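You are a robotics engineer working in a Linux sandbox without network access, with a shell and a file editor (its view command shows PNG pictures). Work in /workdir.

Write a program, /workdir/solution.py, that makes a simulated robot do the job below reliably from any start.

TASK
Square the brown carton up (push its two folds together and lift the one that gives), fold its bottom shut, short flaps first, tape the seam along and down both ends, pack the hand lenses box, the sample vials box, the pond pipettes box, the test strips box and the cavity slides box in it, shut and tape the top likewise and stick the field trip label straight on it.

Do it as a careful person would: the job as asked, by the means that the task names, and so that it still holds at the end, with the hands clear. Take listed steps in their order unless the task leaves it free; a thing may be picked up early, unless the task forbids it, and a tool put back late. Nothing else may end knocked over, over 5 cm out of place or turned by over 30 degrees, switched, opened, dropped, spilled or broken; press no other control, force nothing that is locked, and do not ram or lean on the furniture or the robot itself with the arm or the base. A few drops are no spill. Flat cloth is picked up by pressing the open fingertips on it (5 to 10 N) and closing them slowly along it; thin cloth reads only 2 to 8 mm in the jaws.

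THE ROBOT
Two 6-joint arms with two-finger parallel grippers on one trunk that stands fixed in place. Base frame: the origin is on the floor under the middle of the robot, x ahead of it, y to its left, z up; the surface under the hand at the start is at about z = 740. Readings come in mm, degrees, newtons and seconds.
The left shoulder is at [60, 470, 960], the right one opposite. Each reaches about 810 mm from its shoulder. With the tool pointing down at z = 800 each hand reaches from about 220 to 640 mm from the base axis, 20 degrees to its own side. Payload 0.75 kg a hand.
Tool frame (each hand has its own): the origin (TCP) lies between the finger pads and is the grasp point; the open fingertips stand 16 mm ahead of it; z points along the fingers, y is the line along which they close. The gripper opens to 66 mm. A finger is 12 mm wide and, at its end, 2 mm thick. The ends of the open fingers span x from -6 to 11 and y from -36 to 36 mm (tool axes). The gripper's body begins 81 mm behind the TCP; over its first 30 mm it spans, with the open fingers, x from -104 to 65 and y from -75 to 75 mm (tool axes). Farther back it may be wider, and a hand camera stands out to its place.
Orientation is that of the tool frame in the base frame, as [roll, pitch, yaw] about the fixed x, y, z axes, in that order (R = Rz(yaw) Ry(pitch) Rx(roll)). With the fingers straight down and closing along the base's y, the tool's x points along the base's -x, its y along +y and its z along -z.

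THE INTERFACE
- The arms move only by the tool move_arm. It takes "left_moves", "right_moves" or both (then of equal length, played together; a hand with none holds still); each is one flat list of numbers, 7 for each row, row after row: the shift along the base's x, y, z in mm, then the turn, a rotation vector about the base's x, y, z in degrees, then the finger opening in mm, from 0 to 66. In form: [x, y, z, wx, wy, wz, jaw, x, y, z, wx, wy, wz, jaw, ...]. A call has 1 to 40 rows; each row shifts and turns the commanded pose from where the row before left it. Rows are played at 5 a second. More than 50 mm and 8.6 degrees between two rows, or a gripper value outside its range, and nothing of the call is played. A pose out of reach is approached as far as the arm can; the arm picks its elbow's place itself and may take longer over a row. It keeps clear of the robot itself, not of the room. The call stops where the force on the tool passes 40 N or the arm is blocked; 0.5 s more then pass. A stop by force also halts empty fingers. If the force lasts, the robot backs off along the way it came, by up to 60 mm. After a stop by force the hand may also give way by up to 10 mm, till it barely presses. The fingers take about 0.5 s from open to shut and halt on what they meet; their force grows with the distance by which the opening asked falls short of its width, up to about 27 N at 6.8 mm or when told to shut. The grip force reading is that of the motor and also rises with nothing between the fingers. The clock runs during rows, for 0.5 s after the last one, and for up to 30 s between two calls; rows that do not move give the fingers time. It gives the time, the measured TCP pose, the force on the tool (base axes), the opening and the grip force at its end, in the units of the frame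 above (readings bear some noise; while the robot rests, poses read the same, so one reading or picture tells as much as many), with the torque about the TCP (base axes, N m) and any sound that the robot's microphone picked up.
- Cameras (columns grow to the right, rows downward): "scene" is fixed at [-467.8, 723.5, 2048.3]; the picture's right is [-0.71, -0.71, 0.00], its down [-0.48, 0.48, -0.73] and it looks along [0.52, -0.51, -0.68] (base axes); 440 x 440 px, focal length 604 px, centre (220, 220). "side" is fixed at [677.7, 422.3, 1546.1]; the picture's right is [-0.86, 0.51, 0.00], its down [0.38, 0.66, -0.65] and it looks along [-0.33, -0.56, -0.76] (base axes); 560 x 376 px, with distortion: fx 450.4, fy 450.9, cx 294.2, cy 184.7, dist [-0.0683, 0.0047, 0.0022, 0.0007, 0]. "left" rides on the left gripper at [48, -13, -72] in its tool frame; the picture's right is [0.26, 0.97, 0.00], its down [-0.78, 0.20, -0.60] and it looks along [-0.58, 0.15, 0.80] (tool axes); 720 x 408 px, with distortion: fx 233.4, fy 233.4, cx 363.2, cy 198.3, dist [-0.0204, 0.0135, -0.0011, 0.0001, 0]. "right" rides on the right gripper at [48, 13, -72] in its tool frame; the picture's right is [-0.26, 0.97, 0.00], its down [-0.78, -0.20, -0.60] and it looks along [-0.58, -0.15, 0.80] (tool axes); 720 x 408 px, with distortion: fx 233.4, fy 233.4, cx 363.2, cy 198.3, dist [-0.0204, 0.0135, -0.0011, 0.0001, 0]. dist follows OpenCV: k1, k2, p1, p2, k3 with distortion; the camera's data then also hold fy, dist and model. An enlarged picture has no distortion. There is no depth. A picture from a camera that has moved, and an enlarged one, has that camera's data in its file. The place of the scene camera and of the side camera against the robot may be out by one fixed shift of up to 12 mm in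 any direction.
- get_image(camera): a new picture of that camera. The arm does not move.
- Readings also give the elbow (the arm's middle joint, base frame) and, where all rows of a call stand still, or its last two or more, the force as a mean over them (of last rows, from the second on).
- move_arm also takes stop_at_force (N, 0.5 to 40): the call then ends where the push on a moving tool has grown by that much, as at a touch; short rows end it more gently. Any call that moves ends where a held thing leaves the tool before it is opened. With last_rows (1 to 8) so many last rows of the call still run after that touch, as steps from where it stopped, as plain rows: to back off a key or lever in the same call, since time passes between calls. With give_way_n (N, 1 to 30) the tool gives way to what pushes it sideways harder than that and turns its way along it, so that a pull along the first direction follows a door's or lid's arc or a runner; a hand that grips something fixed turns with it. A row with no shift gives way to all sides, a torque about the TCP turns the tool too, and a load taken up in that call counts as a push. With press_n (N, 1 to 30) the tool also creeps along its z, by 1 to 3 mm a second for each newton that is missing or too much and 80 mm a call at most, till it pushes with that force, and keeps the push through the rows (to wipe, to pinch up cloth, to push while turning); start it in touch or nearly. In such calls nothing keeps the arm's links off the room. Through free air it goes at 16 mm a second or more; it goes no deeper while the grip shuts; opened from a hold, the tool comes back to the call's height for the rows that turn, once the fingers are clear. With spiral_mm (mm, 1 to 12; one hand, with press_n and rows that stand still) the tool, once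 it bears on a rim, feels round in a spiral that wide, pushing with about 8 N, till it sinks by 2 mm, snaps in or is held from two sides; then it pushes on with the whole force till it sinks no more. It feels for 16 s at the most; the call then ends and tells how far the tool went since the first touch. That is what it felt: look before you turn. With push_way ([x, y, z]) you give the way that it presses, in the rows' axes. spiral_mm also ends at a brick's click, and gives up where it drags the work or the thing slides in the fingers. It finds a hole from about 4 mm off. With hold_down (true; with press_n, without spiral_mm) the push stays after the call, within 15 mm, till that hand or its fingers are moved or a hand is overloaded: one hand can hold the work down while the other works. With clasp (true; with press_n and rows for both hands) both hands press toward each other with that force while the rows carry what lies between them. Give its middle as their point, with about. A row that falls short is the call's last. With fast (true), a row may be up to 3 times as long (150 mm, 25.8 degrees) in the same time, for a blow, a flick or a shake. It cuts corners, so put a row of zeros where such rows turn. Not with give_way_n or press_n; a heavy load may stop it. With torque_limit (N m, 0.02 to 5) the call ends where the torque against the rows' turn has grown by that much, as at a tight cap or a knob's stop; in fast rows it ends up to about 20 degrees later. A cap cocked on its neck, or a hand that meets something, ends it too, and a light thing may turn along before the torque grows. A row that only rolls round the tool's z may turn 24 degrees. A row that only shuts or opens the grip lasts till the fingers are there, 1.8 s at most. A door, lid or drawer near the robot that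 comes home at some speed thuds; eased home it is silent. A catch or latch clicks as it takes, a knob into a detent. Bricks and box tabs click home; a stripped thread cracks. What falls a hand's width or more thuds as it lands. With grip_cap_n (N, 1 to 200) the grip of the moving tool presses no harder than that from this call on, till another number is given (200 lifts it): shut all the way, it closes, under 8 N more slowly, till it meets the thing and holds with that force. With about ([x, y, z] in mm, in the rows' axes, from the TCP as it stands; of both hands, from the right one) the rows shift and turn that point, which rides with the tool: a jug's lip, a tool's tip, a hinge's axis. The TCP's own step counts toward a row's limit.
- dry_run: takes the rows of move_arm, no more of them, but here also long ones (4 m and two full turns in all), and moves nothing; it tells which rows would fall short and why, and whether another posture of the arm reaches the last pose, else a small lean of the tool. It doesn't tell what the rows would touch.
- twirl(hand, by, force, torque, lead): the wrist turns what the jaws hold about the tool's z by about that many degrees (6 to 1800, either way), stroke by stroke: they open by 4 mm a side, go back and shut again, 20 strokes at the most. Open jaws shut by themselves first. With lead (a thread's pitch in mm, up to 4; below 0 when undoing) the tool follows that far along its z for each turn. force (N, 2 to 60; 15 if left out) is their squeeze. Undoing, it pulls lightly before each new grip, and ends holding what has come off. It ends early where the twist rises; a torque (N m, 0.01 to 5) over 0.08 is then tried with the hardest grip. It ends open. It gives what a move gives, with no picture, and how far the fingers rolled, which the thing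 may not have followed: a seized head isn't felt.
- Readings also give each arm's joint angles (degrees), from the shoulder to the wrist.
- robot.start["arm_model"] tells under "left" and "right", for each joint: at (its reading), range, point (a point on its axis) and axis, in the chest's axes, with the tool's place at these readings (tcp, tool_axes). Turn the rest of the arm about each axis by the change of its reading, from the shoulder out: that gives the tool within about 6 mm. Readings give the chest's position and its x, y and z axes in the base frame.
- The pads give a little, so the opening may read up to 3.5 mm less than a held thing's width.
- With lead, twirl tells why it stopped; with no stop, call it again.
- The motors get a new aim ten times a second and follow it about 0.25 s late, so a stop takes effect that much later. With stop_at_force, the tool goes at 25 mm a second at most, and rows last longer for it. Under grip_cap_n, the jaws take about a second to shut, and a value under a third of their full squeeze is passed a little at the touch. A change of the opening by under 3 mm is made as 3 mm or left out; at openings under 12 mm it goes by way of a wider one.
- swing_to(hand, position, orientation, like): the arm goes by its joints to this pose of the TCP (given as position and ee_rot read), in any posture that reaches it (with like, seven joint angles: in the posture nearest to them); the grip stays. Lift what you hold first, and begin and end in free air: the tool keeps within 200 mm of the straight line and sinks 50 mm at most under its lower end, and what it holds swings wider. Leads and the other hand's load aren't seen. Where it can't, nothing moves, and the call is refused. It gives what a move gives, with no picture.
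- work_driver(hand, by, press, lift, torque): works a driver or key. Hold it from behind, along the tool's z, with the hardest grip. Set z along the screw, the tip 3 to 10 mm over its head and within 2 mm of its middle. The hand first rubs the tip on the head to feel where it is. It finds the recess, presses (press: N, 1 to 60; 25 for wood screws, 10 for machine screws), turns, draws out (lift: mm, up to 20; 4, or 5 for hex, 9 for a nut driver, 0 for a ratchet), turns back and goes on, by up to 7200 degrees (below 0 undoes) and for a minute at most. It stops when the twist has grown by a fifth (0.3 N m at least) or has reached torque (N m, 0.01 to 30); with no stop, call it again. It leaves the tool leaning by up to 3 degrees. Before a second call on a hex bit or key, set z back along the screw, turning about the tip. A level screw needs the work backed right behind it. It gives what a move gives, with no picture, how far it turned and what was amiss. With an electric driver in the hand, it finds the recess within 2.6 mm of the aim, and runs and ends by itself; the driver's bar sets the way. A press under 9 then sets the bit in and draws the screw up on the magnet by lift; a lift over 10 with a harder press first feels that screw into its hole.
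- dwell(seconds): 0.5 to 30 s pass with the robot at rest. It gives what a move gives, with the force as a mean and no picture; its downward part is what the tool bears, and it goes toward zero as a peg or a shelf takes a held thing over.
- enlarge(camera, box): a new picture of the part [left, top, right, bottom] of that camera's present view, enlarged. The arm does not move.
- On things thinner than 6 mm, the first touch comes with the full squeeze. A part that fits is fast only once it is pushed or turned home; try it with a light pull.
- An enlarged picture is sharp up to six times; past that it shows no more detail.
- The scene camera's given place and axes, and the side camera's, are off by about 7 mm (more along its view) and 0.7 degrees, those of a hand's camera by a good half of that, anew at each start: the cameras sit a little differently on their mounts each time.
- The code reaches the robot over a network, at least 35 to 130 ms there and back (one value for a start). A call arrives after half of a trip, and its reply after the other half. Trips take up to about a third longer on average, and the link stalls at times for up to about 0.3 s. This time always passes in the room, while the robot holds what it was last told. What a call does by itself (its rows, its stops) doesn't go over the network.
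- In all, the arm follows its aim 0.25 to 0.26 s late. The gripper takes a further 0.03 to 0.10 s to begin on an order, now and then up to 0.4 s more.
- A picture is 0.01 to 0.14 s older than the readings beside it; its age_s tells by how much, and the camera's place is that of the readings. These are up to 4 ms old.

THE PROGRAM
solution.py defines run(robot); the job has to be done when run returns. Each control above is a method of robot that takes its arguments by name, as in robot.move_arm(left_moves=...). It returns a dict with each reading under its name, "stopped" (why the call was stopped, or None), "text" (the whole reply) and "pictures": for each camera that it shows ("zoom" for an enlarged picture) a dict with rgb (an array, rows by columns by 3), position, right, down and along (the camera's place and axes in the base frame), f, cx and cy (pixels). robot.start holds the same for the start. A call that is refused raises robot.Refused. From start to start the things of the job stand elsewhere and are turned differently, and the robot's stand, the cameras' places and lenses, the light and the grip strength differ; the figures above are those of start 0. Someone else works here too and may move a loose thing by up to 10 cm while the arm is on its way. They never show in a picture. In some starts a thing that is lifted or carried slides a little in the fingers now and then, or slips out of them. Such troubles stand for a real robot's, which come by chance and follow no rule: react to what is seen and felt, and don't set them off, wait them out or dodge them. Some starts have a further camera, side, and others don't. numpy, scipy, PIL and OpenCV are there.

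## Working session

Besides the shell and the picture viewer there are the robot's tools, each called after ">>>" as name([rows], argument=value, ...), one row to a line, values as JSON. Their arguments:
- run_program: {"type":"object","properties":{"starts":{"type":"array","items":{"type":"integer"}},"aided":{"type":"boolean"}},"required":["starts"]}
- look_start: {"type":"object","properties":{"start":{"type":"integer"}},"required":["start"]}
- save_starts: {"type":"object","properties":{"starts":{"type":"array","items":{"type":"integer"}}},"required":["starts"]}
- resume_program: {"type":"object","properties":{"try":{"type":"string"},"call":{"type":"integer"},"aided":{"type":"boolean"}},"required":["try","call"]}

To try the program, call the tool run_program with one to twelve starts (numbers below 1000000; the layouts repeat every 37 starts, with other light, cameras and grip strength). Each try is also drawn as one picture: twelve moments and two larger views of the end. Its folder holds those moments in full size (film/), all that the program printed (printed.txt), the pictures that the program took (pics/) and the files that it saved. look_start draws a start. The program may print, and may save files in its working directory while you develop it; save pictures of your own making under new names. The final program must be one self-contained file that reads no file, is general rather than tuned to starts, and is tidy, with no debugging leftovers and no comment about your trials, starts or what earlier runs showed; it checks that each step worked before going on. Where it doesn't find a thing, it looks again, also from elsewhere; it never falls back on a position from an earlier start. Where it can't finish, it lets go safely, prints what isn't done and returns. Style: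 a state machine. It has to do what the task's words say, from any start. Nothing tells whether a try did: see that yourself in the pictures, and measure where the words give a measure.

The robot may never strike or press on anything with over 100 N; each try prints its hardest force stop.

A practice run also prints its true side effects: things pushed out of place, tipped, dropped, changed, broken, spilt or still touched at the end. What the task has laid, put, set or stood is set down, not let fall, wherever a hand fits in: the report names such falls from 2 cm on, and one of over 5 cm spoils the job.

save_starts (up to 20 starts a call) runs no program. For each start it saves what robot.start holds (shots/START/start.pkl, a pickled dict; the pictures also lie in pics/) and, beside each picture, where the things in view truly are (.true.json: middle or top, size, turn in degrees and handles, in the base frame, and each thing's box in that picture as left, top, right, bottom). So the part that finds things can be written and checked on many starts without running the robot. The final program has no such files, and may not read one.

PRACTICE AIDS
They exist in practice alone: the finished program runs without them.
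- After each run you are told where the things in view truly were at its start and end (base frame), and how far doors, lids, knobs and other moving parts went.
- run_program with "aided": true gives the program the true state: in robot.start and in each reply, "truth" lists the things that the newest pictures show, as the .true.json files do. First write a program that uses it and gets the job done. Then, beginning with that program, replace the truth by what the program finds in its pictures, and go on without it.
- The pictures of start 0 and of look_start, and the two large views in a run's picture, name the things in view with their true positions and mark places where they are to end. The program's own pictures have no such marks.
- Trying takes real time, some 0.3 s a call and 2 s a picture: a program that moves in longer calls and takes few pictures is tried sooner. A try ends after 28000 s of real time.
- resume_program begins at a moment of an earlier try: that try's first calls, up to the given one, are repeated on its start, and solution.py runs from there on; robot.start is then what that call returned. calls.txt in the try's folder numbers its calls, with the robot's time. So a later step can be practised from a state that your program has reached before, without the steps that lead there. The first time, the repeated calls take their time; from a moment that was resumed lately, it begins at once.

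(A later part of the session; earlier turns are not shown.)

```bash
cd /workdir; cat src/rig.py src/room.py src/model.py
```

```text
HANDS = ("left", "right")
OPEN, SHUT = 66.0, 0.0
TIP = 16.0
TABLE = 740.0
LONGEST_ROW = 47.0, 8.2
FRICTION = vec(0.14, 0.75, 0.35, 0.22, 0.2, 0.17)


class Trouble(Exception):
    """A step has not worked."""


class Arm:
    """One arm: what its motors read, and where it truly is once its offsets are known."""

    def __init__(self, hand, reply):
        self.hand = hand
        self.offsets = np.zeros(6)
        self.mount = np.eye(4)
        self.jaw = OPEN
        self.update(reply)
        self.restart()

    def update(self, reply):
        turn = Rotation.from_euler("xyz", reply[self.hand + "_ee_rot"], degrees=True).as_matrix()
        self.read = pose(turn, reply[self.hand + "_position"])
        rough = np.delete(np.array(reply[self.hand + "_joint angles"], float), 2)
        fine = nearest_posture(self.hand, self.read, rough)
        self.read_joints = fine if fine is not None and np.abs(fine - rough).max() < 0.3 else rough
        self.force = np.array(reply[self.hand + "_force"], float)
        self.width = reply[self.hand + "_grip_width"]
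        self.squeeze = reply[self.hand + "_gripper_force"]

    def restart(self):
        """Takes the place where the arm stands as its command."""
        self.lead = np.zeros(6)
        self.aim = self.read_joints.copy()
        self.sent = self.aim - sag(self.hand, self.aim)
        self.told = forward(self.hand, self.sent)[0]

    def row_to(self, q):
        """The row that takes the command to these joint angles, rounded as the robot rounds it."""
        T = forward(self.hand, q)[0]
        shift, turn = (T - self.told)[:3, 3].round(1), rotvec(T[:3, :3] @ self.told[:3, :3].T).round(2)
        self.sent, self.told = q, pose(from_rotvec(turn) @ self.told[:3, :3], self.told[:3, 3] + shift)
        return [*shift.tolist(), *turn.tolist(), self.jaw]

    @property
    def joints(self):
        return self.read_joints + self.offsets

    @property
    def pose(self):
        return forward(self.hand, self.joints)[0]

    @property
    def goal_joints(self):
        return self.aim + self.offsets

    @property
    def goal(self):
        return forward(self.hand, self.goal_joints)[0]


class Rig:
    """The robot, moved in true poses."""

    def __init__(self, robot):
        self.robot = robot
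        self.arms = {hand: Arm(hand, robot.start) for hand in HANDS}
        self.left, self.right = self.arms["left"], self.arms["right"]
        self.sounds = []

    def call(self, name, **arguments):
        try:
            reply = getattr(self.robot, name)(**arguments)
        except self.robot.Refused as refusal:
            raise Trouble(f"a call was refused: {refusal}") from None
        if "left_position" in reply:
            for arm in self.arms.values():
                arm.update(reply)
        self.sounds += re.findall("[a-z]+", str(reply.get("heard", "")))
        return reply

    def play(self, tracks, **options):
        """Plays lists of joint angles, as the motors count them."""
        arms, rows = [self.arms[hand] for hand in tracks], []
        last = np.array([arm.sent for arm in arms])
        for ends in map(np.array, zip(*tracks.values())):
            gaps = [gap(forward(hand, a)[0], forward(hand, b)[0]) for hand, a, b in zip(tracks, last, ends)]
            rows += list(np.linspace(last, ends, 2 + int(np.max(np.array(gaps) / LONGEST_ROW)))[1:])
            last = ends
        for first in range(0, len(rows), 40):
            moves = {hand + "_moves": [] for hand in tracks}
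            for row in rows[first:first + 40]:
                for arm, q in zip(arms, row):
                    moves[arm.hand + "_moves"] += arm.row_to(q)
            reply = self.call("move_arm", **moves, **options)
            why = reply["stopped"] or next((str(v) for key, v in reply.items() if "out of reach" in key), None)
            if why:
                for arm in arms:
                    arm.restart()
                raise Trouble(f"a move fell short: {why}")

    def drive(self, tracks, hold=0, **options):
        """Plays lists of true joint angles, each joint commanded ahead by what its friction costs."""
        sent = {}
        for hand, track in tracks.items():
            arm, rows = self.arms[hand], []
            last = arm.goal_joints
            for q in track + [track[-1]] * hold:
                arm.lead = np.clip(arm.lead + 2 * (q - last), -FRICTION, FRICTION)
                arm.aim, last = q - arm.offsets, q
                rows.append(arm.aim - sag(hand, q) + arm.lead)
            sent[hand] = rows
        self.play(sent, **options)

    def move(self, left=None, right=None, step=30.0, turn=6.0, jaw=None, hold=0, **options):
        """Straight moves through a pose or a list of poses for each hand, in steps of so many mm and degrees a row."""
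        paths = {hand: [p] if isinstance(p, np.ndarray) else list(p)
                 for hand, p in zip(HANDS, (left, right)) if p is not None}
        for hand, opening in (jaw or {}).items():
            self.arms[hand].jaw = float(opening)
            paths.setdefault(hand, [self.arms[hand].goal])
        tracks = {hand: [self.arms[hand].goal_joints] for hand in paths}
        at = {hand: self.arms[hand].goal for hand in paths}
        for leg in range(max(len(path) for path in paths.values())):
            to = {hand: path[min(leg, len(path) - 1)] for hand, path in paths.items()}
            gaps = np.array([gap(at[hand], to[hand]) for hand in paths]) / (step, turn)
            count = max(1, int(np.ceil(gaps.max() - 1e-6)))
            for hand, track in tracks.items():
                for k in range(1, count + 1):
                    q = nearest_posture(hand, blend(at[hand], to[hand], k / count), track[-1])
                    if q is None or np.any(q < JOINT_LOW - 3) or np.any(q > JOINT_HIGH + 3):
                        raise Trouble(f"the {hand} arm cannot reach {to[hand][:3, 3].round()}")
                    track.append(q)
            at = to
        self.drive({hand: track[1:] for hand, track in tracks.items()}, hold, **options)

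    def sweep(self, ways, hold=0):
        """Moves arms by their joints through lists of true postures."""
        tracks = {hand: [self.arms[hand].goal_joints] for hand in ways}
        for ends in zip(*ways.values()):
            count = 1.0
            for (hand, track), end in zip(tracks.items(), ends):
                poses = [forward(hand, q)[0] for q in np.linspace(track[-1], end, 13)]
                gaps = np.array([gap(A, B) for A, B in zip(poses, poses[1:])]) / (38.0, 6.5)
                count = max(count, 12 * gaps.max(), np.abs(end - track[-1]).max() / 9.0)
            for track, end in zip(tracks.values(), ends):
                track += list(np.linspace(track[-1], end, int(np.ceil(count)) + 1)[1:])
        self.drive({hand: track[1:] for hand, track in tracks.items()}, hold)

    def settle(self, *hands, tries=2, within=1.0):
        """Works off what the hands still lack of their goals."""
        for _ in range(tries):
            tracks = {}
            for hand in hands:
                arm = self.arms[hand]
                if gap(arm.pose, arm.goal)[0] > within:
                    lack = np.clip(arm.goal_joints - arm.joints, -1.5, 1.5)
                    arm.lead = arm.lead + lack
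                    tracks[hand] = [arm.sent + lack]
            if not tracks:
                return
            self.play(tracks)

    def grip(self, hand, opening, rows=3, **options):
        arm = self.arms[hand]
        arm.jaw = float(opening)
        self.play({hand: [arm.sent] * rows}, **options)
        return arm.width

    def look(self, camera, box=None):
        if box is None:
            picture = self.call("get_image", camera=camera)["pictures"][camera]
        else:
            picture = self.call("enlarge", camera=camera, box=[int(v) for v in box])["pictures"]["zoom"]
        return View(picture, self.arms.get(camera))


def block(T, low, high):
    """An obstacle: the box between two corners in the frame T."""
    low, high = np.asarray(low, float), np.asarray(high, float)
    return inverse(T @ pose(None, (low + high) / 2)), (high - low) / 2


def skin(low, high, spacing=30.0):
    """Points on the faces of a box."""
    axes = [np.linspace(a, b, int(np.ceil((b - a) / spacing)) + 1) for a, b in zip(low, high)]
    points = np.array(list(itertools.product(*axes)))
    return points[(np.isclose(points, low) | np.isclose(points, high)).any(1)]


def distances(points, blocks):
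    """The distance from each point to the nearest obstacle; below zero inside one."""
    into, half = map(np.array, zip(*blocks))
    d = np.abs(into[:, :3, :3] @ points.T + into[:, :3, 3:]) - half[..., None]
    return (np.sqrt((np.maximum(d, 0) ** 2).sum(1)) + np.minimum(d.max(1), 0)).min(0)


def clearance(points, blocks):
    return distances(points, blocks).min()


HAND_PARTS = [((-35, -70, -105), (35, 70, -72)), ((35, -30, -85), (65, 30, -58)),
              ((-110, -25, -135), (-55, 25, -92)), ((-35, -35, -230), (35, 35, -105))]
HAND_SKIN = np.vstack([skin(*part, spacing=24.0) for part in HAND_PARTS])
FIXTURES = [block(np.eye(4), (-500, -1200, 0), (1200, 1200, TABLE)),
            block(np.eye(4), (-300, -700, 0), (183, 700, 842))]


def hand_skin(jaw):
    """Points on a hand, in its tool frame."""
    depth = np.array([0.0, 12.0, 25.0, 45.0, 70.0])
    fingers = [(x, side * y, TIP - d) for d in depth for side in (-1, 1)
               for x in (-0.38 * d, 10 + 0.3 * d) for y in (jaw / 2, jaw / 2 + 1 + min(0.44 * d, 27))]
    return np.vstack([fingers, HAND_SKIN])


def forearm(hand, q):
    _, elbow, wrist = forward(hand, q)
    return pose(frame(wrist - elbow, x=np.cross(Z, wrist - SHOULDER[hand])), elbow)


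FOREARM_PART = (-28, -28, -30), (28, 28, FOREARM)
FOREARM_SKIN = skin(*FOREARM_PART, spacing=60.0)


def arm_skin(hand, q, on_tool):
    return np.vstack([apply(forward(hand, q)[0], on_tool), apply(forearm(hand, q), FOREARM_SKIN)])


def arm_blocks(hand, q, jaw):
    T = forward(hand, q)[0]
    fingers = (-20, -jaw / 2 - 20, -72), (28, jaw / 2 + 20, TIP)
    return [block(T, *part) for part in HAND_PARTS + [fingers]] + [block(forearm(hand, q), *FOREARM_PART)]


def find_way(hand, start, end, on_tool, blocks):
    """Postures to pass through from one to another so that the arm keeps clear of the obstacles."""
    def spare(q):
        return clearance(arm_skin(hand, q, on_tool), blocks)

    def raised(q, by):
        return np.clip(q - vec(0, by, 0, 0, 0, 0), JOINT_LOW + 20, JOINT_HIGH)

    def worst(way):
        least = np.inf
        for a, b in zip(way, way[1:]):
            count = 2 + int(np.abs((b - a) * (1, 1, 0.8, 0.5, 0.5, 0.25)).max() / 4)
            least = min(least, *map(spare, np.linspace(a, b, count)[1:]))
        return least

    needed = min(20.0, spare(start) - 2, spare(end) - 2)
    ways = [[start, end]]
    for by in (10, 22, 36):
        ways += [[start, raised((start + end) / 2, by), end], [start, raised(start, by), raised(end, by), end]]
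    ways += [[start, raised(start, by), raised(PARKED[hand], by), raised(end, by), end] for by in (0, 15, 30)]
    scores = []
    for way in ways:
        scores.append(worst(way))
        if scores[-1] >= needed:
            return way[1:]
    if max(scores) < min(needed, 5.0):
        raise Trouble(f"the {hand} hand has no free way")
    return ways[int(np.argmax(scores))][1:]


PARKED = {"left": vec(15, -30, 115, 0, 80, 0), "right": vec(-5, -30, 115, 0, 80, 0)}
SURVEY = {"left": [(61, 41, 41, 0, 86, 1), (47, 35, 52, 4, 96, 57), (50, -2, 98, -3, 80, 41), (70, 5, 105, -45, 70, -8),
                   (54, 6, 102, -19, 44, -85), (19, 2, 96, -9, 79, -110), (29, 3, 90, -3, 91, -31), (21, 10, 98, 51, 100, 2),
                   (41, 10, 99, 23, 67, -32), (35, 28, 64, 30, 100, -11)],
          "right": [(-18, -9, 112, -1, 82, -8), (1, 2, 95, -4, 85, -59), (35, -1, 111, -37, 36, -90), (50, 10, 95, -45, 80, -45),
                    (44, -21, 140, -5, 26, 8), (37, -15, 110, -2, 81, 27), (47, 26, 63, 3, 100, 18), (47, 29, 64, 0, 87, 107),
                    (33, 14, 97, 37, 71, 70), (10, 7, 101, 50, 81, 85)]}


WALL, FLAP, CARD = 91.0, 70.0, 4.0
LONG, SHORT = 210.0, 140.0
BOXES = {"hand lenses": vec(86, 52, 32), "sample vials": vec(80, 54, 34), "pond pipettes": vec(104, 38, 28),
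         "test strips": vec(78, 40, 26), "cavity slides": vec(82, 32, 22)}
PACKING = {"hand lenses": (-41, 0, 6), "sample vials": (30, 0, 6), "pond pipettes": (-1, -4, 39),
           "test strips": (-53, -16, 38), "cavity slides": (48, -16, 40)}
GUN_PARTS = [((-153, -30, -14), (-15, -6, 14)), ((-16, -50, -29), (93, 63, 29)), ((90, -63, -29), (154, -10, 29))]
GUN_SKIN = np.vstack([skin(*part) for part in GUN_PARTS])
GUN_GRIP, GUN_ROLLER, GUN_NOSE = vec(-78, -18, 0), vec(142, -51, 1), vec(154, 0, -29)
GUN_MASS_AT, GUN_WEIGHT, ROLLER_RADIUS = vec(15, -5, 0), 6.0, 12.0
FINGERTIP = vec(5, 0, 16.5)
PINCH = vec(5, 0, 12)
LABEL_HALF, LABEL_BEND, LABEL_PINCH = vec(32, 50, 0.2), vec(0, -17, 0), vec(0, -37, 0)
MAT = TABLE + 1.0
SIDES = ("front", "right", "back", "left")


class Carton:
    """The carton: u runs along its front wall, v toward its top flaps, w toward its back wall."""

    ROLL = {"lying": 0.0, "bottom up": -90.0, "upright": 90.0}

    def __init__(self, stance, x, y, yaw, opening=90.0, bottom=(0, 0, 0, 0), top=(0, 0, 0, 0)):
        self.stance, self.x, self.y, self.yaw, self.opening = stance, x, y, yaw, opening
        self.flaps = {"bottom": np.array(bottom, float), "top": np.array(top, float)}

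    def but(self, **changes):
        return Carton(**{**dict(stance=self.stance, x=self.x, y=self.y, yaw=self.yaw, opening=self.opening),
                         **self.flaps, **changes})

    def with_flaps(self, angles):
        return self.but(**{self.end: angles})

    @property
    def end(self):
        """Which end is the upper one."""
        return "top" if self.stance == "upright" else "bottom"

    @property
    def order(self):
        """Which of the upper flaps are the near, the far, the left and the right one."""
        return [2, 0, 3, 1] if self.stance == "upright" else [0, 2, 3, 1]

    @property
    def upper(self):
        return dict(zip(("near", "far", "left", "right"), self.flaps[self.end][self.order]))

    @property
    def shut(self):
        return min(self.upper["near"], self.upper["far"]) > 74

    def folded(self, **angles):
        """The carton with some of its upper flaps at other angles."""
        return self.with_flaps(np.array(list({**self.upper, **angles}.values()))[np.argsort(self.order)])

    @property
    def pose(self):
        """The frame in the middle of the four walls."""
        height = {"lying": CARD + SHORT / 2 * np.sin(np.radians(self.opening)),
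                  "bottom up": WALL / 2 + FLAP + 2, "upright": WALL / 2 + 2}[self.stance]
        return pose(rot(Z, self.yaw) @ rot(X, self.ROLL[self.stance]), (self.x, self.y, MAT + height))

    @property
    def rim(self):
        """The level frame between the hinges of the upper long flaps: x along the seam, y away from the robot."""
        return pose(rot(Z, self.yaw), self.pose[:3, 3] + Z * WALL / 2)

    @property
    def foot(self):
        """The level frame under the middle of the front wall of the lying carton."""
        return pose(rot(Z, self.yaw), vec(self.x, self.y, MAT)) @ pose(None, -X * self.slant[0] / 2)

    @property
    def slant(self):
        return rot(Y, -self.opening) @ X * SHORT

    def panels(self):
        """Each wall and flap by name, as a frame and two corners of a box in it."""
        corner, C, panels = -(X * LONG + self.slant) / 2, self.pose, {}
        for k, (side, edge) in enumerate(zip(SIDES, (X * LONG, self.slant, -X * LONG, -self.slant))):
            along, half = unit(edge), np.linalg.norm(edge) / 2
            W = C @ pose(np.column_stack([along, Y, np.cross(along, Y)]), corner + edge / 2)
            reach = WALL / 2 - CARD * (k % 2)
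            panels[side] = W, (-half, -reach, -CARD), (half, reach, 0)
            for end, sign in (("bottom", -1), ("top", 1)):
                hinge = W @ pose(rot(X, sign * self.flaps[end][k]), (0, sign * reach, -CARD / 2))
                panels[side, end] = (hinge, (3 - half, min(0, sign * FLAP), -CARD / 2),
                                     (half - 3, max(0, sign * FLAP), CARD / 2))
            corner = corner + edge
        return panels

    def corners(self):
        return np.vstack([apply(T, list(itertools.product(*zip(low, high)))) for T, low, high in self.panels().values()])

    def blocks(self):
        """The carton as obstacles: the walls with all between them, and each flap."""
        half = vec(LONG + abs(self.slant[0]), WALL, self.slant[2]) / 2 + (CARD, 0, CARD)
        flaps = [block(T, np.subtract(low, 2), np.add(high, 2)) for name, (T, low, high) in self.panels().items() if name not in SIDES]
        return [block(self.pose, -half, half)] + flaps
```

```bash
cd /workdir; sed -n 420,780p src/job.py
```

```text
        """Packs one box; the left hand first brings it to where the right one can take it upright."""
        name = next((name for name in BOXES if name in self.boxes), None)
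        if name is None:
            self.park(*HANDS)
            return "fold_short_flaps"

        def plan(T):
            places = [packed(self.carton.rim, name) @ pose(rot(Z, turn)) for turn in (0, 180)]
            return self.plan_carry("right", name, T, places, packing=True)

        if not plan(self.boxes[name]):
            relay = vec(max(self.edge + 42, 270), 70, TABLE + BOXES[name][2] / 2)
            self.clear(block(pose(None, relay), (-58, -70, -30), (58, 70, 30)), but=name)
            spots = [pose(rot(Z, yaw), relay + (x, y, 0)) for x, y in ((0, 0), (0, -8), (0, 10), (-10, 0)) for yaw in (85, 110, 60)]
            self.shift_box(name, [T @ pose(rot(Z, turn)) for T in spots if plan(T) for turn in (0, 180)])
        if not plan(self.boxes[name]):
            raise Trouble(f"the right hand cannot take the {name} box")
        grab, held, place = plan(self.boxes[name])
        self.park("left")
        self.take_box("right", name, grab, held)
        place = inverse(self.carton.rim) @ place
        self.set_box("right", self.confirm_carton() @ place, 125.0)
        self.measure_carton()
        if not self.eyes.box_shows(name, self.boxes[name]):
            raise Trouble(f"the {name} box does not show in the carton")
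        self.packed[name] = self.boxes.pop(name)
        self.done.add(f"pack the {name} box")
        peek(self)  # dev
        return "pack_boxes"

    # Shutting the upper end

    def fold_short_flaps(self):
        """Folds both short flaps in, and leaves the right fingers standing between their edges to hold them."""
        rig, flaps = self.rig, self.carton.upper
        left, right = flaps["left"], flaps["right"]
        w, shares = np.interp(flaps["far"], [-45, 0], [33, 19]), np.linspace(0, 1, 10)

        def arcs(B):
            return ([on_left_flap(B, a, force=np.interp(a - left, [0, 20], [0, 5])) for a in left + shares * (93 - left)],
                    [on_right_flap(B, a, w, force=np.interp(a - right, [0, 20], [0, 4.5])) for a in right + shares * (93 - right)])

        B = self.carton.rim
        lefts, rights = arcs(B)
        self.begin("left", [on_left_flap(B, left, 45)] + lefts, 30.0)
        self.begin("right", [shifted(on_right_flap(B, right, w, 14), 50 * Z)] + rights + [wedge(B, OPEN / 2, -36, w=w)], OPEN)
        B = self.confirm_carton()
        lefts, rights = arcs(B)
        rig.move(left=on_left_flap(B, left, 6), right=on_right_flap(B, right, w, 6), step=15, hold=1)
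        rig.settle(*HANDS)
        rig.move(left=lefts, right=rights, step=9, hold=1)
        B = self.measure_carton(self.carton.folded(left=100, right=100))
        rig.move(right=[wedge(B, u, z, -5 * Z, w) for u, z in ((42, -16), (31, -24), (31, -35))], step=5, hold=1)
        depth = apply(inverse(B) @ rig.right.pose, FINGERTIP)[2]
        log("   tip", apply(inverse(B) @ rig.right.pose, FINGERTIP))  # dev
        if depth > -22:
            raise Trouble("the short flaps do not go down")
        B = self.measure_carton()
        rig.move(right=wedge(B, OPEN / 2, -31, -4 * Z, w), step=4, hold=1)
        self.exits["right"] = [(54, [wedge(B, OPEN / 2, z, w=w) for z in (-20, 100)])]
        rig.move(left=[on_left_flap(B, 85, 10), shifted(on_left_flap(B, 60, 50), 40 * Z)], step=15)
        self.measure_carton()
        self.busy.add("right")
        return "fold_near_flap"

    def pinch_long_flap(self, hand, angle):
        B = self.carton.rim
        self.begin(hand, [on_long_flap(hand, B, angle, 150, 65)] + [on_long_flap(hand, B, a) for a in (angle, 30, 78)], 44.0)
        self.rig.move(**{hand: [on_long_flap(hand, B, angle, 125), on_long_flap(hand, B, angle)]}, step=20, hold=1)
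        self.rig.settle(hand, tries=1, within=1.5)
        width = self.rig.grip(hand, SHUT, grip_cap_n=FULL_GRIP_N)
        log("   pinch", hand, width)  # dev
        if width < 1:
            raise Trouble("the long flap is not in the jaws")
        self.exits[hand] = [(SHUT, [on_long_flap(hand, B, a) for a in (68, 58, 48)]),
                            (24, [on_long_flap(hand, B, 48, 130), shifted(on_long_flap(hand, B, 48, 150), 40 * Z)])]

    def fold_near_flap(self):
        """Folds the near long flap over the short ones: by its edge while the carton is light, else by a push."""
        rig, B, near = self.rig, self.carton.rim, self.carton.upper["near"]
        w, wedged = np.interp(self.carton.upper["far"], [-45, 0], [36, 24]), "right" in self.busy
        if self.carton.end == "bottom":
            self.pinch_long_flap("left", near)
            arc = [on_long_flap("left", B, a) for a in np.linspace(near, 78, 8)[1:]]
        else:
            arc = [on_near_flap(B, a, force=np.interp(a - near, [0, 20], [0, 4.5])) for a in np.linspace(near, 90, 11)]
            self.begin("left", [shifted(on_near_flap(B, near, 22), 60 * Z)] + arc, SHUT)
            rig.move(left=on_near_flap(B, near, 14), step=20)
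        if wedged:
            rig.move(right=wedge(B, OPEN / 2, -29, -4 * Z, w, 12), step=4, turn=2)
        rig.move(left=arc, step=8, hold=1)
        self.carton = self.carton.folded(near=78, left=88, right=88)
        peek(self)  # dev
        if wedged:
            rig.move(right=wedge(B, OPEN / 2, -20, w=w), jaw={"right": 54}, step=3)
            self.exits["right"] = [(54, wedge(B, OPEN / 2, 100, w=w))]
            self.leave("right")
        self.busy.clear()
        self.measure_carton(flaps=25.0)
        if min(self.carton.upper[side] for side in ("left", "right")) < 45 or self.carton.upper["near"] < 50:
            raise Trouble("the near flap does not lie over the short ones")
        return "fold_far_flap"

    def fold_far_flap(self):
        rig, B, far = self.rig, self.carton.rim, self.carton.upper["far"]
        self.pinch_long_flap("right", far)
        rig.move(right=[on_long_flap("right", B, a) for a in np.linspace(far, 78, 11)[1:]], step=10, hold=1)
        if "left" in self.exits:
            self.leave("left")
        else:
            rig.move(left=shifted(rig.left.pose, 70 * Z), step=15)
        self.carton = self.carton.folded(near=45, far=45)
        self.begin("left", [holding_down(B, 12, z) for z in (75, 0)], SHUT)
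        rig.move(left=holding_down(B, 12, 12, -4 * Z), step=10)
        del self.exits["right"]
        rig.grip("right", 10)
        rig.move(right=on_long_flap("right", B, 78, 150), step=10)
        rig.move(left=holding_down(B, 12, 0, -12 * Z), right=shifted(on_long_flap("right", B, 78, 170), 90 * Z), step=20, hold=1)
        return "check_flaps"

    def hold_flaps(self):
        B = self.carton.rim
        self.begin("left", [holding_down(B, 12, z) for z in (75, 0)], SHUT)
        self.rig.move(left=[holding_down(B, 12, 15), holding_down(B, 12, 0, -12 * Z)], step=10, hold=1)
        return "check_flaps"

    def check_flaps(self):
        self.busy.add("left")
        B = self.measure_carton(self.carton.with_flaps((90, 90, 90, 90)), flaps=25.0)
        proud = self.rig.left.pose[2, 3] - holding_down(B, 12)[2, 3]
        log("   proud", proud)  # dev
        if proud > 8 or not self.carton.shut:
            raise Trouble("the flaps do not lie flat")
        self.carton = self.carton.with_flaps((90, 90, 90, 90))
        self.done.add(f"fold the {self.carton.end} shut")
        return "fetch_gun"

    # The tape

    @property
    def hold(self):
        """The gun's pose in the right tool frame, but for its play between the pads."""
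        return gun_in_hand(*(self.hang * (1, 0, 1, 1, 1)))

    def watch_gun(self, unsure=False):
        if abs(self.rig.right.width - 22) > 4:
            raise Trouble("the gun has left the jaws")
        hang = self.eyes.gun_in_hand(self.hang, unsure)
        if hang is not None:
            self.hang, self.load["right"] = hang, apply(gun_in_hand(*hang), GUN_SKIN)
        elif unsure:
            raise Trouble("the gun does not show in the jaws")

    def fetch_gun(self):
        """Lifts the gun about its nose and lets it swing in the jaws till it hangs nearly along the fingers."""
        rig, before = self.rig, self.gun

        def way(G):
            return [lifting_gun(G, 0, lift=110), *(lifting_gun(G, a, a / 3) for a in range(0, 61, 10)), lifting_gun(G, 60, 24, 90, 20)]

        self.begin("right", way(before), 45.0)
        self.gun = G = self.find_level("gun", before)
        self.begin("right", way(G), 45.0)
        rig.move(right=[lifting_gun(G, 0, lift=z) for z in (40, 2)], step=20, hold=1)
        if abs(rig.grip("right", SHUT, grip_cap_n=FULL_GRIP_N) - 22) > 3:
            raise Trouble("the gun's handle is not in the jaws")
        self.hang, back = np.zeros(5), max(G[0, 3] - 370, 60)
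        rig.move(right=way(G)[2:], step=20, turn=3)
        for lean in (32, 38, 44, 50):
            rig.move(right=lifting_gun(G, 60, lean, 110, back), step=20, turn=3, hold=3)
            self.watch_gun(unsure=True)
            if self.hang[0] > 11:
                break
        rig.move(right=lifting_gun(G, 60, self.hang[0], 110, back), turn=3)
        return "tape_seam"

    def tape_seam(self):
        """Rolls the tape up the left wall, along the seam and down the right wall, and cuts it there."""
        rig, B = self.rig, self.carton.rim
        end, top = LONG / 2 + CARD + ROLLER_RADIUS, CARD / 2 + ROLLER_RADIUS

        firmness = 1 + 0.15 * min(self.tries["check_tape", len(self.done)], 2)

        def gun(u, z, rake, push=0.0, way=0.0):
            """The roller at (u, z), pushing toward the right turned down by `way` degrees."""
            return carrying_gun(gun_on_seam(B, u, z, rake), self.hold, B[:3, :3] @ rot(Y, way) @ X * push * firmness)

        def roll(*stops, step=8, brace=None):
            if DEV.get("trace", 0) > 1 and len(stops) > 1:  # dev
                return [roll(stop, step=step, brace=brace) for stop in stops]  # dev
            against = None if brace is None else [bracing(brace, force=stop[3] * firmness) for stop in stops]
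            rig.move(left=against, right=[gun(*stop) for stop in stops], step=step, turn=4, hold=1)
            trace_gun(self, stops[-1], B)  # dev

        aside = 25 * B[:3, 1]
        rig.move(right=[shifted(gun(190, 55, 62), aside), shifted(gun(0, 70, 55), aside), shifted(gun(-90, 60, 55), aside),
                        gun(-end - 25, 25, 64), gun(-end - 22, -20, 78)], step=24, turn=4, hold=1)
        self.watch_gun(unsure=True)
        B = self.confirm_carton(flaps=0.0)
        rig.sounds.clear()
        roll((-end - 8, -46, 83), step=10)
        if self.carton.end == "bottom":
            rig.move(left=holding_down(B, 12, 0, vec(-2, 0, -19)))
        roll((-end, -46, 83, 6), step=3)
        roll(*[(-end, z, 83 - (z + 46) / 8.4, 6) for z in range(-40, -3, 6)])
        low = np.clip(-4 - apply(inverse(B) @ rig.right.pose @ self.hold, GUN_ROLLER)[2], -3, 8)
        roll((-118, 5 + low, 77, 5, 15), (-113, 9 + low, 77, 4, 30), (-108, 13 + low, 76, 4, 45), (-102, top + low / 2, 76, 6, 70),
             (-94, top, 75, 9, 85), (-86, top, 75, 10, 90), step=4)
        rig.move(left=[holding_down(B, 12, 0, -3 * Z), holding_down(B, 12, 20), holding_down(B, -48, 25),
                       holding_down(B, -48, 0, -12 * Z)], step=12, hold=1)
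        self.watch_gun()
        B = self.measure_carton(flaps=0.0)
        roll((-40, top, 58, 10, 90), (30, top, 36, 9, 90), (85, top, 14, 8, 90), step=12)
        rig.move(left=[holding_down(B, -48, 0, -3 * Z), holding_down(B, -48, 45)])
        self.begin("left", [bracing(B, off, z) for off, z in ((25, 60), (0, 0))], SHUT)
        self.watch_gun()
        B = self.measure_carton(flaps=0.0)
        rig.move(left=[bracing(B, 20), bracing(B, 3)], step=15)
        roll((98, top, 13, 7, 90), (106, top, 12, 4, 90), (118, 9, 12, 2.5, 90), (127, 0, 12), (127, -16, 12), step=4)
        A = B
        B = shifted(B, -3 * B[:3, 1])
        roll((end, -20, 14, 7, 180), step=3, brace=A)
        roll(*[(end, z, 14 - (z + 20) / 3, 7, 180) for z in range(-26, -51, -6)], brace=A)
        roll((end, -52, 35, 6, 180), (end, -52, 45, 5.5, 180), (end, -54, 54, 4.5, 180), (end + 2, -54, 62, 4, 180), brace=A)
        rig.move(left=bracing(A, 8), right=gun(end + 12, -52, 60), step=5)
        rig.move(left=[bracing(A, 20), bracing(A, 30, 60)], right=[gun(end + 30, -50, 60), gun(end + 60, 20, 70)], step=15, turn=4)
        self.busy.clear()
        return "put_gun_back"

    def return_gun(self):
        """Takes the gun away from the carton and lays it where it was, if it is still in the jaws."""
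        rig, G = self.rig, self.gun

        def lowering(angle, lift=0.0):
            return shifted(lifting_gun(G, angle, angle / 2, lift), -self.hang[3] * rot(G[:3, 1], angle) @ G[:3, 0])

        if clearance(apply(rig.right.goal @ self.hold, GUN_SKIN), self.things("gun")) < 25:
            with contextlib.suppress(Trouble):
                rig.move(right=shifted(rig.right.goal, 70 * Z), step=12)
            rig.right.restart()
        if abs(rig.right.width - 22) < 4:
            self.begin("right", [lowering(62, 70), lowering(62), lowering(0)], without=["gun"])
            rig.move(right=[lowering(a, 4) for a in (62, 50, 40, 30, 20, 10, 0)], step=16, hold=1)
            rig.grip("right", 45)
            rig.move(right=lowering(0, 110))
        self.hang = None
        self.load.pop("right", None)

    def put_gun_back(self):
        self.return_gun()
        self.gun = self.find_level("gun", self.gun)
        return "check_tape"

    def check_tape(self):
        """Looks at both end walls and at the seam between them."""
        self.park("left")
        self.eyes.seen = []
        for hand in HANDS:
            self.begin(hand, [facing_end_wall(hand, self.carton.rim)], OPEN)
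            self.eyes.glance(self.carton.rim[:3, 3], 360, keep=True)
        self.carton = self.eyes.carton(self.carton, flaps=25.0, doubt=5.0) or self.carton
        bare = self.eyes.bare_places(self.carton)
        if bare or not self.carton.shut:
            raise Trouble("the tape does not hold " + (", ".join(bare) or "the flaps"))
        self.carton = self.carton.with_flaps((90, 90, 90, 90))
        self.done.add(f"tape the {self.carton.end}")
        return "turn_upright" if self.carton.end == "bottom" else "fetch_label"

    # The label

    def plan_label(self):
        """A hand, a grip and a side of the seam that serve at the feeder and on the carton."""
        B, fingers = self.carton.rim, hand_skin(LABEL_JAW)
        at_feeder, at_carton = self.things("label"), self.things()
        for grip in label_grips():
            taking = [round_label(self.label, grip, 45), round_label(self.label, grip), holding_label(self.label, grip, 85, 45)]
            if min(clearance(apply(T, fingers), at_feeder) for T in taking) < 3:
                continue
            for hand, w in itertools.product(HANDS[::-1], (34, -34)):
                L = label_place(B, hand, w)
                laying = [holding_label(L, grip, 100), holding_label(L, grip), holding_label(L, grip, 40, 50)]
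                pressing = [on_label(OTHER[hand], L, y, z) for y, z in ((90, 60), (-6, 0))]
                if (min(best_posture(*way)[1] for way in ((hand, taking), (hand, laying), (OTHER[hand], pressing))) > 3
                        and clearance(apply(laying[1], HAND_SKIN), at_carton) > 5):
                    return hand, grip, w
        raise Trouble("no hand can take the label")

    def fetch_label(self):
        """Pinches the end of the label that stands out from the feeder, and peels the label off."""
        rig = self.rig
        self.park(*HANDS)
        self.label = before = self.find_level("label", self.label)
        hand, grip, w = self.plan_label()
        log("   label plan", hand, w, grip[0], grip[1][:3, 2] * 10)  # dev
        self.begin(hand, [round_label(before, grip, back) for back in (45, 0)], LABEL_JAW)
        self.busy.add(hand)
        self.label = L = self.find_level("label", before)
        if gap(before, L)[0] > 14:
            raise Trouble("the label is not where it was")
        rig.move(**{hand: [round_label(L, grip, back) for back in (20, 0)]}, step=8, hold=1)
        rig.settle(hand)
        rig.move(**{hand: holding_label(L, grip, 2)}, jaw={hand: 14}, step=4, hold=1)
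        rig.grip(hand, SHUT, grip_cap_n=FULL_GRIP_N)
        peek_label(self, hand)  # dev
        rig.move(**{hand: [holding_label(L, grip, *at) for at in ((15, 2), (45, 20), (85, 45))]}, step=8)
        self.eyes.glance(L[:3, 3], 300)
        if self.eyes.label_at(L) is not None:
            raise Trouble("the label is still on the feeder")
        self.label_plan, self.load[hand] = (hand, grip, w), apply(inverse(grip[1]), skin(-LABEL_HALF - 12 * Z, LABEL_HALF))
        return "lay_label"

    def lay_label(self):
        """Lays the label on the carton, far end first."""
        rig, (hand, grip, w) = self.rig, self.label_plan
        L, other = label_place(self.carton.rim, hand, w), OTHER[hand]
        self.busy.add(hand)
        self.begin(hand, [holding_label(L, grip, height) for height in (100, 0)])
        self.begin(other, [on_label(other, L, y, z) for y, z in ((90, 60), (-6, 0))], SHUT)
        L = label_place(self.confirm_carton(flaps=0.0), hand, w)
        pinch = self.find("label", lambda: self.eyes.label_in_hand(hand, grip[1]), rig.arms[hand].pose[:3, 3], 260)
        grip = grip[0], pinch
        self.begin(other, [on_label(other, L, y, z) for y, z in ((90, 60), (-6, 0))], SHUT)
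        rig.move(**{hand: holding_label(L, grip, 75)}, step=10, hold=1)
        rig.settle(hand)
        rig.move(**{hand: [holding_label(L, grip, height) for height in (60, 45, 30, 15, 3)]}, step=4, hold=1)
        self.label_plan = hand, grip, w
        peek_label(self, hand)  # dev
        return "press_label"

    def dab(self, hand, L, places):
        for y in places:
            self.rig.move(**{hand: [self.rig.arms[hand].goal if y == places[0] else on_label(hand, L, y + 8, 10),
                                    on_label(hand, L, y, 10)]}, step=12)
            self.rig.move(**{hand: on_label(hand, L, y, force=8)}, step=5, hold=2)

    def press_label(self):
        """The other hand presses the label on and holds it while the fingers come free; they then press their end on."""
        rig, (hand, grip, w) = self.rig, self.label_plan
        L, other = label_place(self.carton.rim, hand, w), OTHER[hand]
        self.label_plan, self.stuck = None, inverse(self.carton.rim) @ L
        del self.load[hand]
        self.dab(other, L, (42, 26, 10, -5))
        rig.grip(hand, 12)
        rig.move(**{hand: [holding_label(L, grip, 1, back) for back in (8, 36)]}, step=3, hold=1)
        rig.move(**{hand: holding_label(L, grip, 40, 50)}, step=8)
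        peek_label(self, hand)  # dev
        rig.move(**{other: [on_label(other, L, -5, 10), on_label(other, L, 60, 60)]}, step=12)
        self.busy.clear()
        self.park(other)
        self.begin(hand, [on_label(hand, L, -10, z) for z in (50, 0)], SHUT)
        self.dab(hand, L, (-10, -26, -42))
        rig.move(**{hand: [on_label(hand, L, -42, z) for z in (10, 60)]}, step=12)
        return "check_label"

    def check_label(self):
        self.park(*HANDS)
        B = self.measure_carton(flaps=0.0)
        L = self.find("label", lambda: self.eyes.label_at(B @ self.stuck), B[:3, 3], 300)
        log("   label on carton", apply(inverse(B), L[:3, 3]), wrap(yaw_of(L) - yaw_of(B), 90))  # dev
        if abs(wrap(yaw_of(L) - yaw_of(B), 90)) < 5:
            self.done.add("stick the label on straight")
```

```bash
cd /workdir; cat src/moves.py src/worker.py
```

```text
BOX_GRIP_N, FULL_GRIP_N, LABEL_JAW = 12, 200, 32.0


def pushing(hand, T, force, point=FINGERTIP):
    """The command with which the hand stands at T and exerts this force at a point of its tool frame."""
    return loaded(hand, T, (np.asarray(force, float), apply(T, point)))


def on_flat_carton(F, z=0.0, force=0.0):
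    """The open right fingertips, upright on the middle of the flat carton whose foot frame is F."""
    return pushing("right", F @ placed(frame(-Z, x=-Y), FINGERTIP, (82, 0, 2 * CARD + 2 + z)), -force * Z)


def chisel(hand, F, u, z, force=(0, 0, 0)):
    """A fingertip set against a fold of the lying carton, whose foot frame is F."""
    axes, tip = (aimed(0, 55, -90), FINGERTIP) if hand == "left" else (aimed(180, 55, 90), FINGERTIP - Y * OPEN / 2)
    return pushing(hand, F @ placed(axes, tip, (u, -25, z)), F[:3, :3] @ force, tip)


def raised_fold(F, angle, push=0.0, bend=0.0, off=0.0):
    """The right fingertip in the fold that gives, at this angle of the end wall, pushing toward the other fold."""
    out, onward = rot(Y, -angle) @ X, rot(Y, -angle) @ Z
    u, _, z = vec(LONG / 2, 0, CARD) + out * (SHORT + off)
    toward = -unit(X * LONG + out * SHORT) if not bend else -out
    return chisel("right", F, u, z, toward * push + onward * bend)


def clasp(hand, C, grip, dip=0.0, force=0.0, off=0.0):
    """Both fingertips on an end wall of the carton, whose middle frame is C; grip is their place and roll."""
    v, w, roll = grip
    inward = -SIDE[hand] * X
    axes = rot(Z, SIDE[hand] * dip) @ frame(inward, x=Y * roll)
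    T = C @ placed(axes, FINGERTIP, vec(0, v, w) - inward * (LONG / 2 + CARD + off))
    return pushing(hand, T, C[:3, :3] @ inward * force)


def on_flap_top(B, angle, radius=50.0):
    """The right jaws round the free edge of the upper left short flap; B is the rim frame."""
    return B @ pose(rot(Y, angle), (-LONG / 2 - 2, 0, -CARD)) @ placed(frame(-Z, x=-Y), FINGERTIP, (0, 0, radius))


def on_left_flap(B, angle, off=0.0, force=0.0):
    """The left fingertips on the outer face of the upper left short flap."""
    flap = rot(Y, angle)
    at = vec(-LONG / 2 - 2, 0, -CARD) + flap @ vec(-2 - off, 0, 46)
    axes = aimed(0, np.interp(angle, [-50, 0, 90], [15, 25, 42]))
    return pushing("left", B @ placed(axes, FINGERTIP, at), B[:3, :3] @ flap @ X * force)


def wedge(B, u, z, force=(0, 0, 0), w=19.0, lean=5.0):
    """The open right fingers, upright between the short flaps, with the right tip at this place."""
    tip = FINGERTIP - Y * OPEN / 2
    return pushing("right", B @ placed(rot(X, -lean) @ frame(-Z, x=-Y), tip, (u, w, z)), B[:3, :3] @ force, tip)


def on_right_flap(B, angle, w, off=0.0, force=0.0):
    """The right tip of the wedge on the upper right short flap: on its free edge while that leans outward."""
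    flap = rot(Y, -angle)
    point = vec(2 + off, 0, FLAP if angle < 0 else FLAP - 16)
    u, _, z = vec(LONG / 2 + 2, 0, -CARD - 18 * (angle < 0)) + flap @ point
    return wedge(B, u, z, rot(Y, -max(angle, 0)) @ X * -force, w)


def on_near_flap(B, angle, off=0.0, force=0.0):
    """The edge of the left fingers on the outer face of the near long flap."""
    flap, edge = rot(X, -angle), FINGERTIP + 5 * X
    at = vec(0, -SHORT / 2 - 2, 0) + flap @ vec(-50, -2 - off, 58)
    return pushing("left", B @ placed(frame(heading(0, 45), x=Y), edge, at), B[:3, :3] @ flap @ Y * force, edge)


def on_long_flap(hand, B, angle, u=84.0, radius=52.0):
    """The jaws round the side edge of an upper long flap: the left hand's is the near one, the right hand's the far one."""
    hinge = B @ pose(rot(Z, 90 - 90 * SIDE[hand])) @ pose(rot(X, angle), (0, SHORT / 2 + 2, 0))
    return hinge @ placed(aimed(180, 15, 180), FINGERTIP, (u, 0, radius))


def holding_down(B, w, z=0.0, force=(0, 0, 0)):
    """The shut left fingers, lying flat on the shut flaps: across the seam, or beside it."""
    u, yaw, dip = (-2, 70, 22.5) if w > 0 else (-25, 28, 20)
    T = B @ placed(aimed(yaw, dip, 90), FINGERTIP, (u, w, CARD / 2 + 25 - dip + z))
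    return pushing("left", T, B[:3, :3] @ force, vec(5, 0, -25))


def bracing(B, off=0.0, z=0.0, force=0.0):
    """The shut left fingers against the middle of the left wall."""
    T = B @ placed(aimed(0, 22), FINGERTIP, (-LONG / 2 - CARD - off, 0, z - 36))
    return pushing("left", T, B[:3, :3] @ X * force)


def gun_in_hand(swing, pitch=0.0, twist=0.0, along=0.0, across=0.0):
    """The gun's pose in the tool frame: with a swing of -90 as it is picked up, with none along the fingers."""
    axes = frame(-Z, x=-X) @ rot(Z, pitch) @ rot(X, twist)
    return pose(rot(Y, 90 + swing), PINCH) @ placed(axes, GUN_GRIP - (along, 0, 12 + across), (0, 0, 0))


def gun_on_seam(B, u, z, rake):
    """The gun with its roller's middle at this place in the plane of the seam and its handle `rake` above level."""
    return B @ placed(frame(Y, x=rot(Y, -rake) @ -X), GUN_ROLLER, (u, 0, z))


def carrying_gun(G, hold, force=(0, 0, 0)):
    """The command that has the gun at G while its roller exerts this force; the gun gives a little in the jaws."""
    roller, middle, pivot = apply(G, [GUN_ROLLER, GUN_MASS_AT, GUN_GRIP])
    torque = G[:3, 2] @ (np.cross(roller - pivot, -np.asarray(force)) + np.cross(middle - pivot, -GUN_WEIGHT * Z)) / 1000
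    pitch = np.sign(torque) * np.interp(abs(torque), [0, 0.55, 0.85, 2.0], [0, 2.0, 5.8, 6.5])
    T = G @ pose(None, GUN_GRIP) @ pose(rot(Z, -pitch)) @ pose(None, -GUN_GRIP) @ inverse(hold)
    return loaded("right", T, (GUN_WEIGHT * Z, middle), (np.asarray(force, float), roller))


def lifting_gun(G, angle, lean=0.0, lift=0.0, back=0.0):
    """The right hand on the handle of the gun that lies at G, raised about its nose by this angle and then lifted."""
    T = G @ inverse(gun_in_hand(-90))
    pinch = apply(G @ pose(rot(Y, angle), GUN_NOSE), apply(inverse(G) @ T, PINCH) - GUN_NOSE)
    return placed(rot(G[:3, 1], -lean) @ T[:3, :3], PINCH, pinch + lift * Z - back * G[:3, 0])


def in_flap(B, side, angle, force=0.0, lift=0.0):
    """A fingertip on the inner face of an upper flap that leans outward by this angle; the hand and its command."""
    hand, out, hinge, axes = {"left": ("left", -X, (-LONG / 2, 0, -CARD), aimed(10, 65)),
                              "right": ("right", X, (LONG / 2, 0, -CARD), aimed(170, 65)),
                              "near": ("left", -Y, (-25, -SHORT / 2, 0), aimed(35, 58)),
                              "far": ("right", Y, (-25, SHORT / 2, 0), aimed(200, 70))}[side]
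    flap = rot(np.cross(Z, out), angle)
    return pushing(hand, B @ placed(axes, FINGERTIP, hinge + flap @ Z * 48 + Z * lift), B[:3, :3] @ flap @ out * force)


def box_grips(size, upright=False):
    """Ways to take a box, the plainest first: the tool in the box's frame before and after the jaws have squared it."""
    def tool(twist, tip, lean, turn):
        axes = rot(Z, twist) @ rot(Y, lean) @ rot(X, tip) @ frame(-Z, x=X) @ rot(Z, turn)
        return placed(axes, FINGERTIP, (0, 0, size[2] / 2 - 14))

    ways = itertools.product((0, -12, 12, -24, 24), (0, -7, 7, -14, 14), (0, -15, 15, -30, 30, -42, 42), (0, 180))
    for twist, tip, lean, turn in sorted(ways, key=lambda w: abs(w[0]) / 6 + abs(w[1]) / 4 + abs(w[2]) / 15):
        if upright and (tip or lean) or size[1] / np.cos(np.radians(twist)) + abs(twist) / 5 > 59:
            continue
        yield tool(twist, tip, lean, turn), tool(0, 0, lean, turn)


def box_pushes(T, size):
    """Ways of the shut left fingers that turn the box at T by a push on a long side, the shortest turn first."""
    out = heading(bearing("left", T[:3, 3]))
    across = T[:3, 1] * np.sign(T[:3, 1] @ out)
    farther = T[:3, 0] * np.sign(T[:3, 0] @ out)
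    for most, along, dip, swerve in itertools.product((65, 35), (farther, -farther), (55, 47, 40), (0, 18, -18)):
        pivot, axis = T[:3, 3] - 0.2 * size[0] * along, np.cross(along, across)
        arm = (0.7 * size[0] - 14) * along - size[1] / 2 * across
        angle = np.clip(np.degrees(np.arccos(along @ out)) - 20, 20, most)
        tips = [pivot + arm - 16 * across + 50 * Z, pivot + arm - 16 * across]
        tips += [pivot + rot(axis, a) @ arm for a in np.linspace(0, angle, 5)]
        yield [placed(aimed(bearing("left", at) + swerve, dip, 90), FINGERTIP, at) for at in tips + [tips[-1] - 15 * out + 50 * Z]]


def packed(B, name):
    """The place of a box in the carton whose rim frame is B."""
    u, w, floor = PACKING[name]
    return B @ pose(rot(Z, 90), (u, w, floor - WALL + BOXES[name][2] / 2))


def label_grips():
    """Ways to pinch the label's free end, the plainest first: how far that is bent up, and the tool in its frame."""
    ways = itertools.product((30, 38, 46, 54, 62), (0, 15, -15, 30, -30, 45, -45), (90, -90))
    for dip, swerve, roll in sorted(ways, key=lambda way: abs(way[0] - 44) / 8 + abs(way[1]) / 12):
        yield dip, placed(aimed(90 + swerve, 0, roll), FINGERTIP, LABEL_PINCH)


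def label_place(B, hand, w):
    """Where the label is to lie, with its pinched end toward this hand's side; B is the rim frame."""
    return B @ pose(rot(Z, 90 * SIDE[hand]), (0, w, CARD / 2 + 0.5))


def round_label(L, grip, back=0.0):
    """The open jaws round the free end of the label at L."""
    return placed(holding_label(L, grip)[:3, :3], FINGERTIP + back * Z, apply(L, LABEL_PINCH))


def holding_label(L, grip, height=0.0, back=0.0):
    """The hand on the bent-up end of the label, whose bend is so high over its place L and whose far end over its own."""
    dip, pinch = grip
    length = LABEL_HALF[1] - LABEL_BEND[1]
    drawn = length - np.sqrt(length ** 2 - min(height, length * np.sin(np.radians(dip + 6))) ** 2)
    return L @ placed(rot(X, -dip), LABEL_BEND, LABEL_BEND + (0, drawn - back, height)) @ pinch


def on_label(hand, L, y, z=0.0, force=0.0):
    """The shut fingers on the middle line of the label at L, coming from this hand's side."""
    T = placed(aimed(bearing(hand, L[:3, 3]) + 10 * SIDE[hand], 46, 90), FINGERTIP, apply(L, (0, y, z + 1)))
    return pushing(hand, T, -force * Z)


def lookouts(hand, point):
    """Poses from which a hand's camera has a point in sight beside the fingers."""
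    for turn, dip, far in ((0, 60, 260), (30, 80, 260), (-30, 45, 300), (0, 40, 380)):
        yield placed(aimed(bearing(hand, point) + turn, dip), (-40, 0, far), point)


def facing_end_wall(hand, B):
    """The hand with its camera on the end wall of its own side and on the seam."""
    return B @ pose(rot(Z, 90 - 90 * SIDE[hand])) @ placed(aimed(180, 48), (48, 13 * SIDE[hand], -72), (260, 0, 70))


OTHER = dict(zip(HANDS, HANDS[::-1]))
FEEDER = (-62, -27, -80), (62, 96, 1)


class Worker:
    """Knows where the things are, looks for them, and moves the arms among them."""

    def __init__(self, rig, eyes):
        self.rig, self.eyes = rig, eyes
        self.carton, self.boxes, self.gun, self.label, self.edge = None, {}, None, None, None
        self.load, self.exits, self.busy = {}, {}, set()

    def box_blocks(self, *left_out):
        return [block(T, -BOXES[name] / 2, BOXES[name] / 2) for name, T in self.boxes.items() if name not in left_out]

    def things(self, *left_out):
        """The fixed and the loose things as obstacles."""
        blocks = FIXTURES + self.box_blocks(*left_out)
        if self.carton and "carton" not in left_out:
            blocks += self.carton.blocks()
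        if self.gun is not None and "gun" not in left_out:
            blocks += [block(self.gun, *part) for part in GUN_PARTS]
        if self.label is not None:
            blocks.append(block(self.label, *FEEDER))
            if "label" not in left_out:
                blocks += moved(LABEL_WHOLE, self.label)
        return blocks

    def go(self, hand, joints, jaw=None, without=()):
        arm, other = self.rig.arms[hand], self.rig.arms[OTHER[hand]]
        blocks = self.things(*without) + arm_blocks(other.hand, other.joints, other.width)
        on_tool = np.vstack([hand_skin(max(arm.width, jaw or 0)), self.load.get(hand, np.zeros((0, 3)))])
        way = find_way(hand, arm.goal_joints, joints, on_tool, blocks)
        arm.jaw = arm.jaw if jaw is None else float(jaw)
        self.rig.sweep({hand: way})

    def begin(self, hand, poses, jaw=None, without=()):
        """Brings a hand through free air to the first of these poses, in a posture that serves for all of them."""
        joints, spare = best_posture(hand, poses)
        if spare < -2:
            raise Trouble(f"the {hand} arm cannot reach {poses[0][:3, 3].round()}")
        self.go(hand, joints, jaw, without)

    def park(self, *hands):
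        for hand in hands:
            if np.abs(self.rig.arms[hand].goal_joints - PARKED[hand]).max() > 3:
                self.go(hand, PARKED[hand])

    def look_out(self, hand, T):
        """Brings a hand to a pose that keeps well clear of everything, if it does."""
        joints, spare = best_posture(hand, [T])
        other = self.rig.arms[OTHER[hand]]
        blocks = self.things() + arm_blocks(other.hand, other.joints, other.width)
        if spare < 3 or clearance(arm_skin(hand, joints, hand_skin(OPEN)), blocks) < 40:
            return False
        with contextlib.suppress(Trouble):
            self.go(hand, joints, OPEN)
            return True
        return False

    def find(self, name, finder, point, size, fresh=True):
        """What a finder makes of pictures from here or, failing that, from elsewhere."""
        if fresh:
            self.eyes.glance(point, size)
        found = finder()
        nearer = sorted(set(HANDS) - self.busy, key=lambda hand: np.linalg.norm(point - SHOULDER[hand]))
        outlooks = [(hand, T, point) for pair in zip(*(lookouts(hand, point) for hand in nearer)) for hand, T in zip(nearer, pair)]
        outlooks += [(hand, T, at) for hand in nearer for y in (150, 480) for at in [vec(420, SIDE[hand] * y, TABLE)]
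                     for T in itertools.islice(lookouts(hand, at), 0, None, 3)]
        for hand, T, at in outlooks:
            if found is None and self.look_out(hand, T):
                log("   lookout", name, hand)  # dev
                self.eyes.glance(at, size + 300, keep=True)
                found = finder()
        if found is None:
            raise Trouble(f"the {name} is not to be seen")
        return found

    def find_carton(self, guess, **doubts):
        self.carton = guess
        self.carton = self.find("carton", lambda: self.eyes.carton(guess, **doubts), guess.pose[:3, 3], 480)

    def measure_carton(self, guess=None, **doubts):
        """Measures the carton as well as can be while the hands stay where they are; gives its rim frame."""
        guess = guess or self.carton
        self.eyes.glance(guess.pose[:3, 3], 480)
        self.carton = self.eyes.carton(guess, doubt=5.0, **doubts) or guess
        return self.carton.rim

    def confirm_carton(self, **doubts):
        """Looks again before the hands touch the carton; gives its rim frame."""
        distance, turn = gap(self.carton.rim, self.measure_carton(**doubts))
        if distance > 14 or turn > 6:
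            raise Trouble("the carton is not where it was")
        return self.carton.rim

    def find_box(self, name, fresh=True):
        guess = self.boxes.get(name)
        hiding = self.carton.blocks() + self.box_blocks(name)
        point = vec(400, 150, TABLE) if guess is None else guess[:3, 3]
        self.boxes[name] = self.find(name + " box", lambda: self.eyes.box(name, guess, hiding), point, 260, fresh)

    def find_level(self, kind, guess, fresh=True):
        point = np.append(np.mean(ANYWHERE[kind], axis=0), TABLE) if guess is None else guess[:3, 3]
        return self.find(kind, lambda: self.eyes.level_thing(kind, guess), point, {"gun": 400, "label": 200}[kind], fresh)

    def leave(self, hand):
        """Takes a hand out of the work by the way that was noted when it went in: jaw openings, each with its poses."""
        for jaw, poses in self.exits.pop(hand, ()):
            if jaw != self.rig.arms[hand].jaw:
                self.rig.grip(hand, jaw)
            self.rig.move(**{hand: poses}, step=10)

    def draw_back(self, hand):
        """Opens a hand a little and takes it away from the work: back along its fingers, unless they lie flat, and up."""
        arm = self.rig.arms[hand]
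        with contextlib.suppress(Trouble):
            self.leave(hand)
        if arm.jaw < 10 and arm.width > 1:
            self.rig.grip(hand, min(arm.width + 14, OPEN), grip_cap_n=FULL_GRIP_N)
        flat = arm.width < 1 and arm.pose[2, 2] > -0.55
        for shift in (40 * Z if flat else 10 * Z - 50 * arm.pose[:3, 2], 70 * Z):
            if clearance(apply(arm.pose, hand_skin(arm.width)), self.things()) < 40:
                with contextlib.suppress(Trouble):
                    self.rig.move(**{hand: [arm.pose, shifted(arm.pose, shift)]}, step=12)
        arm.restart()
```

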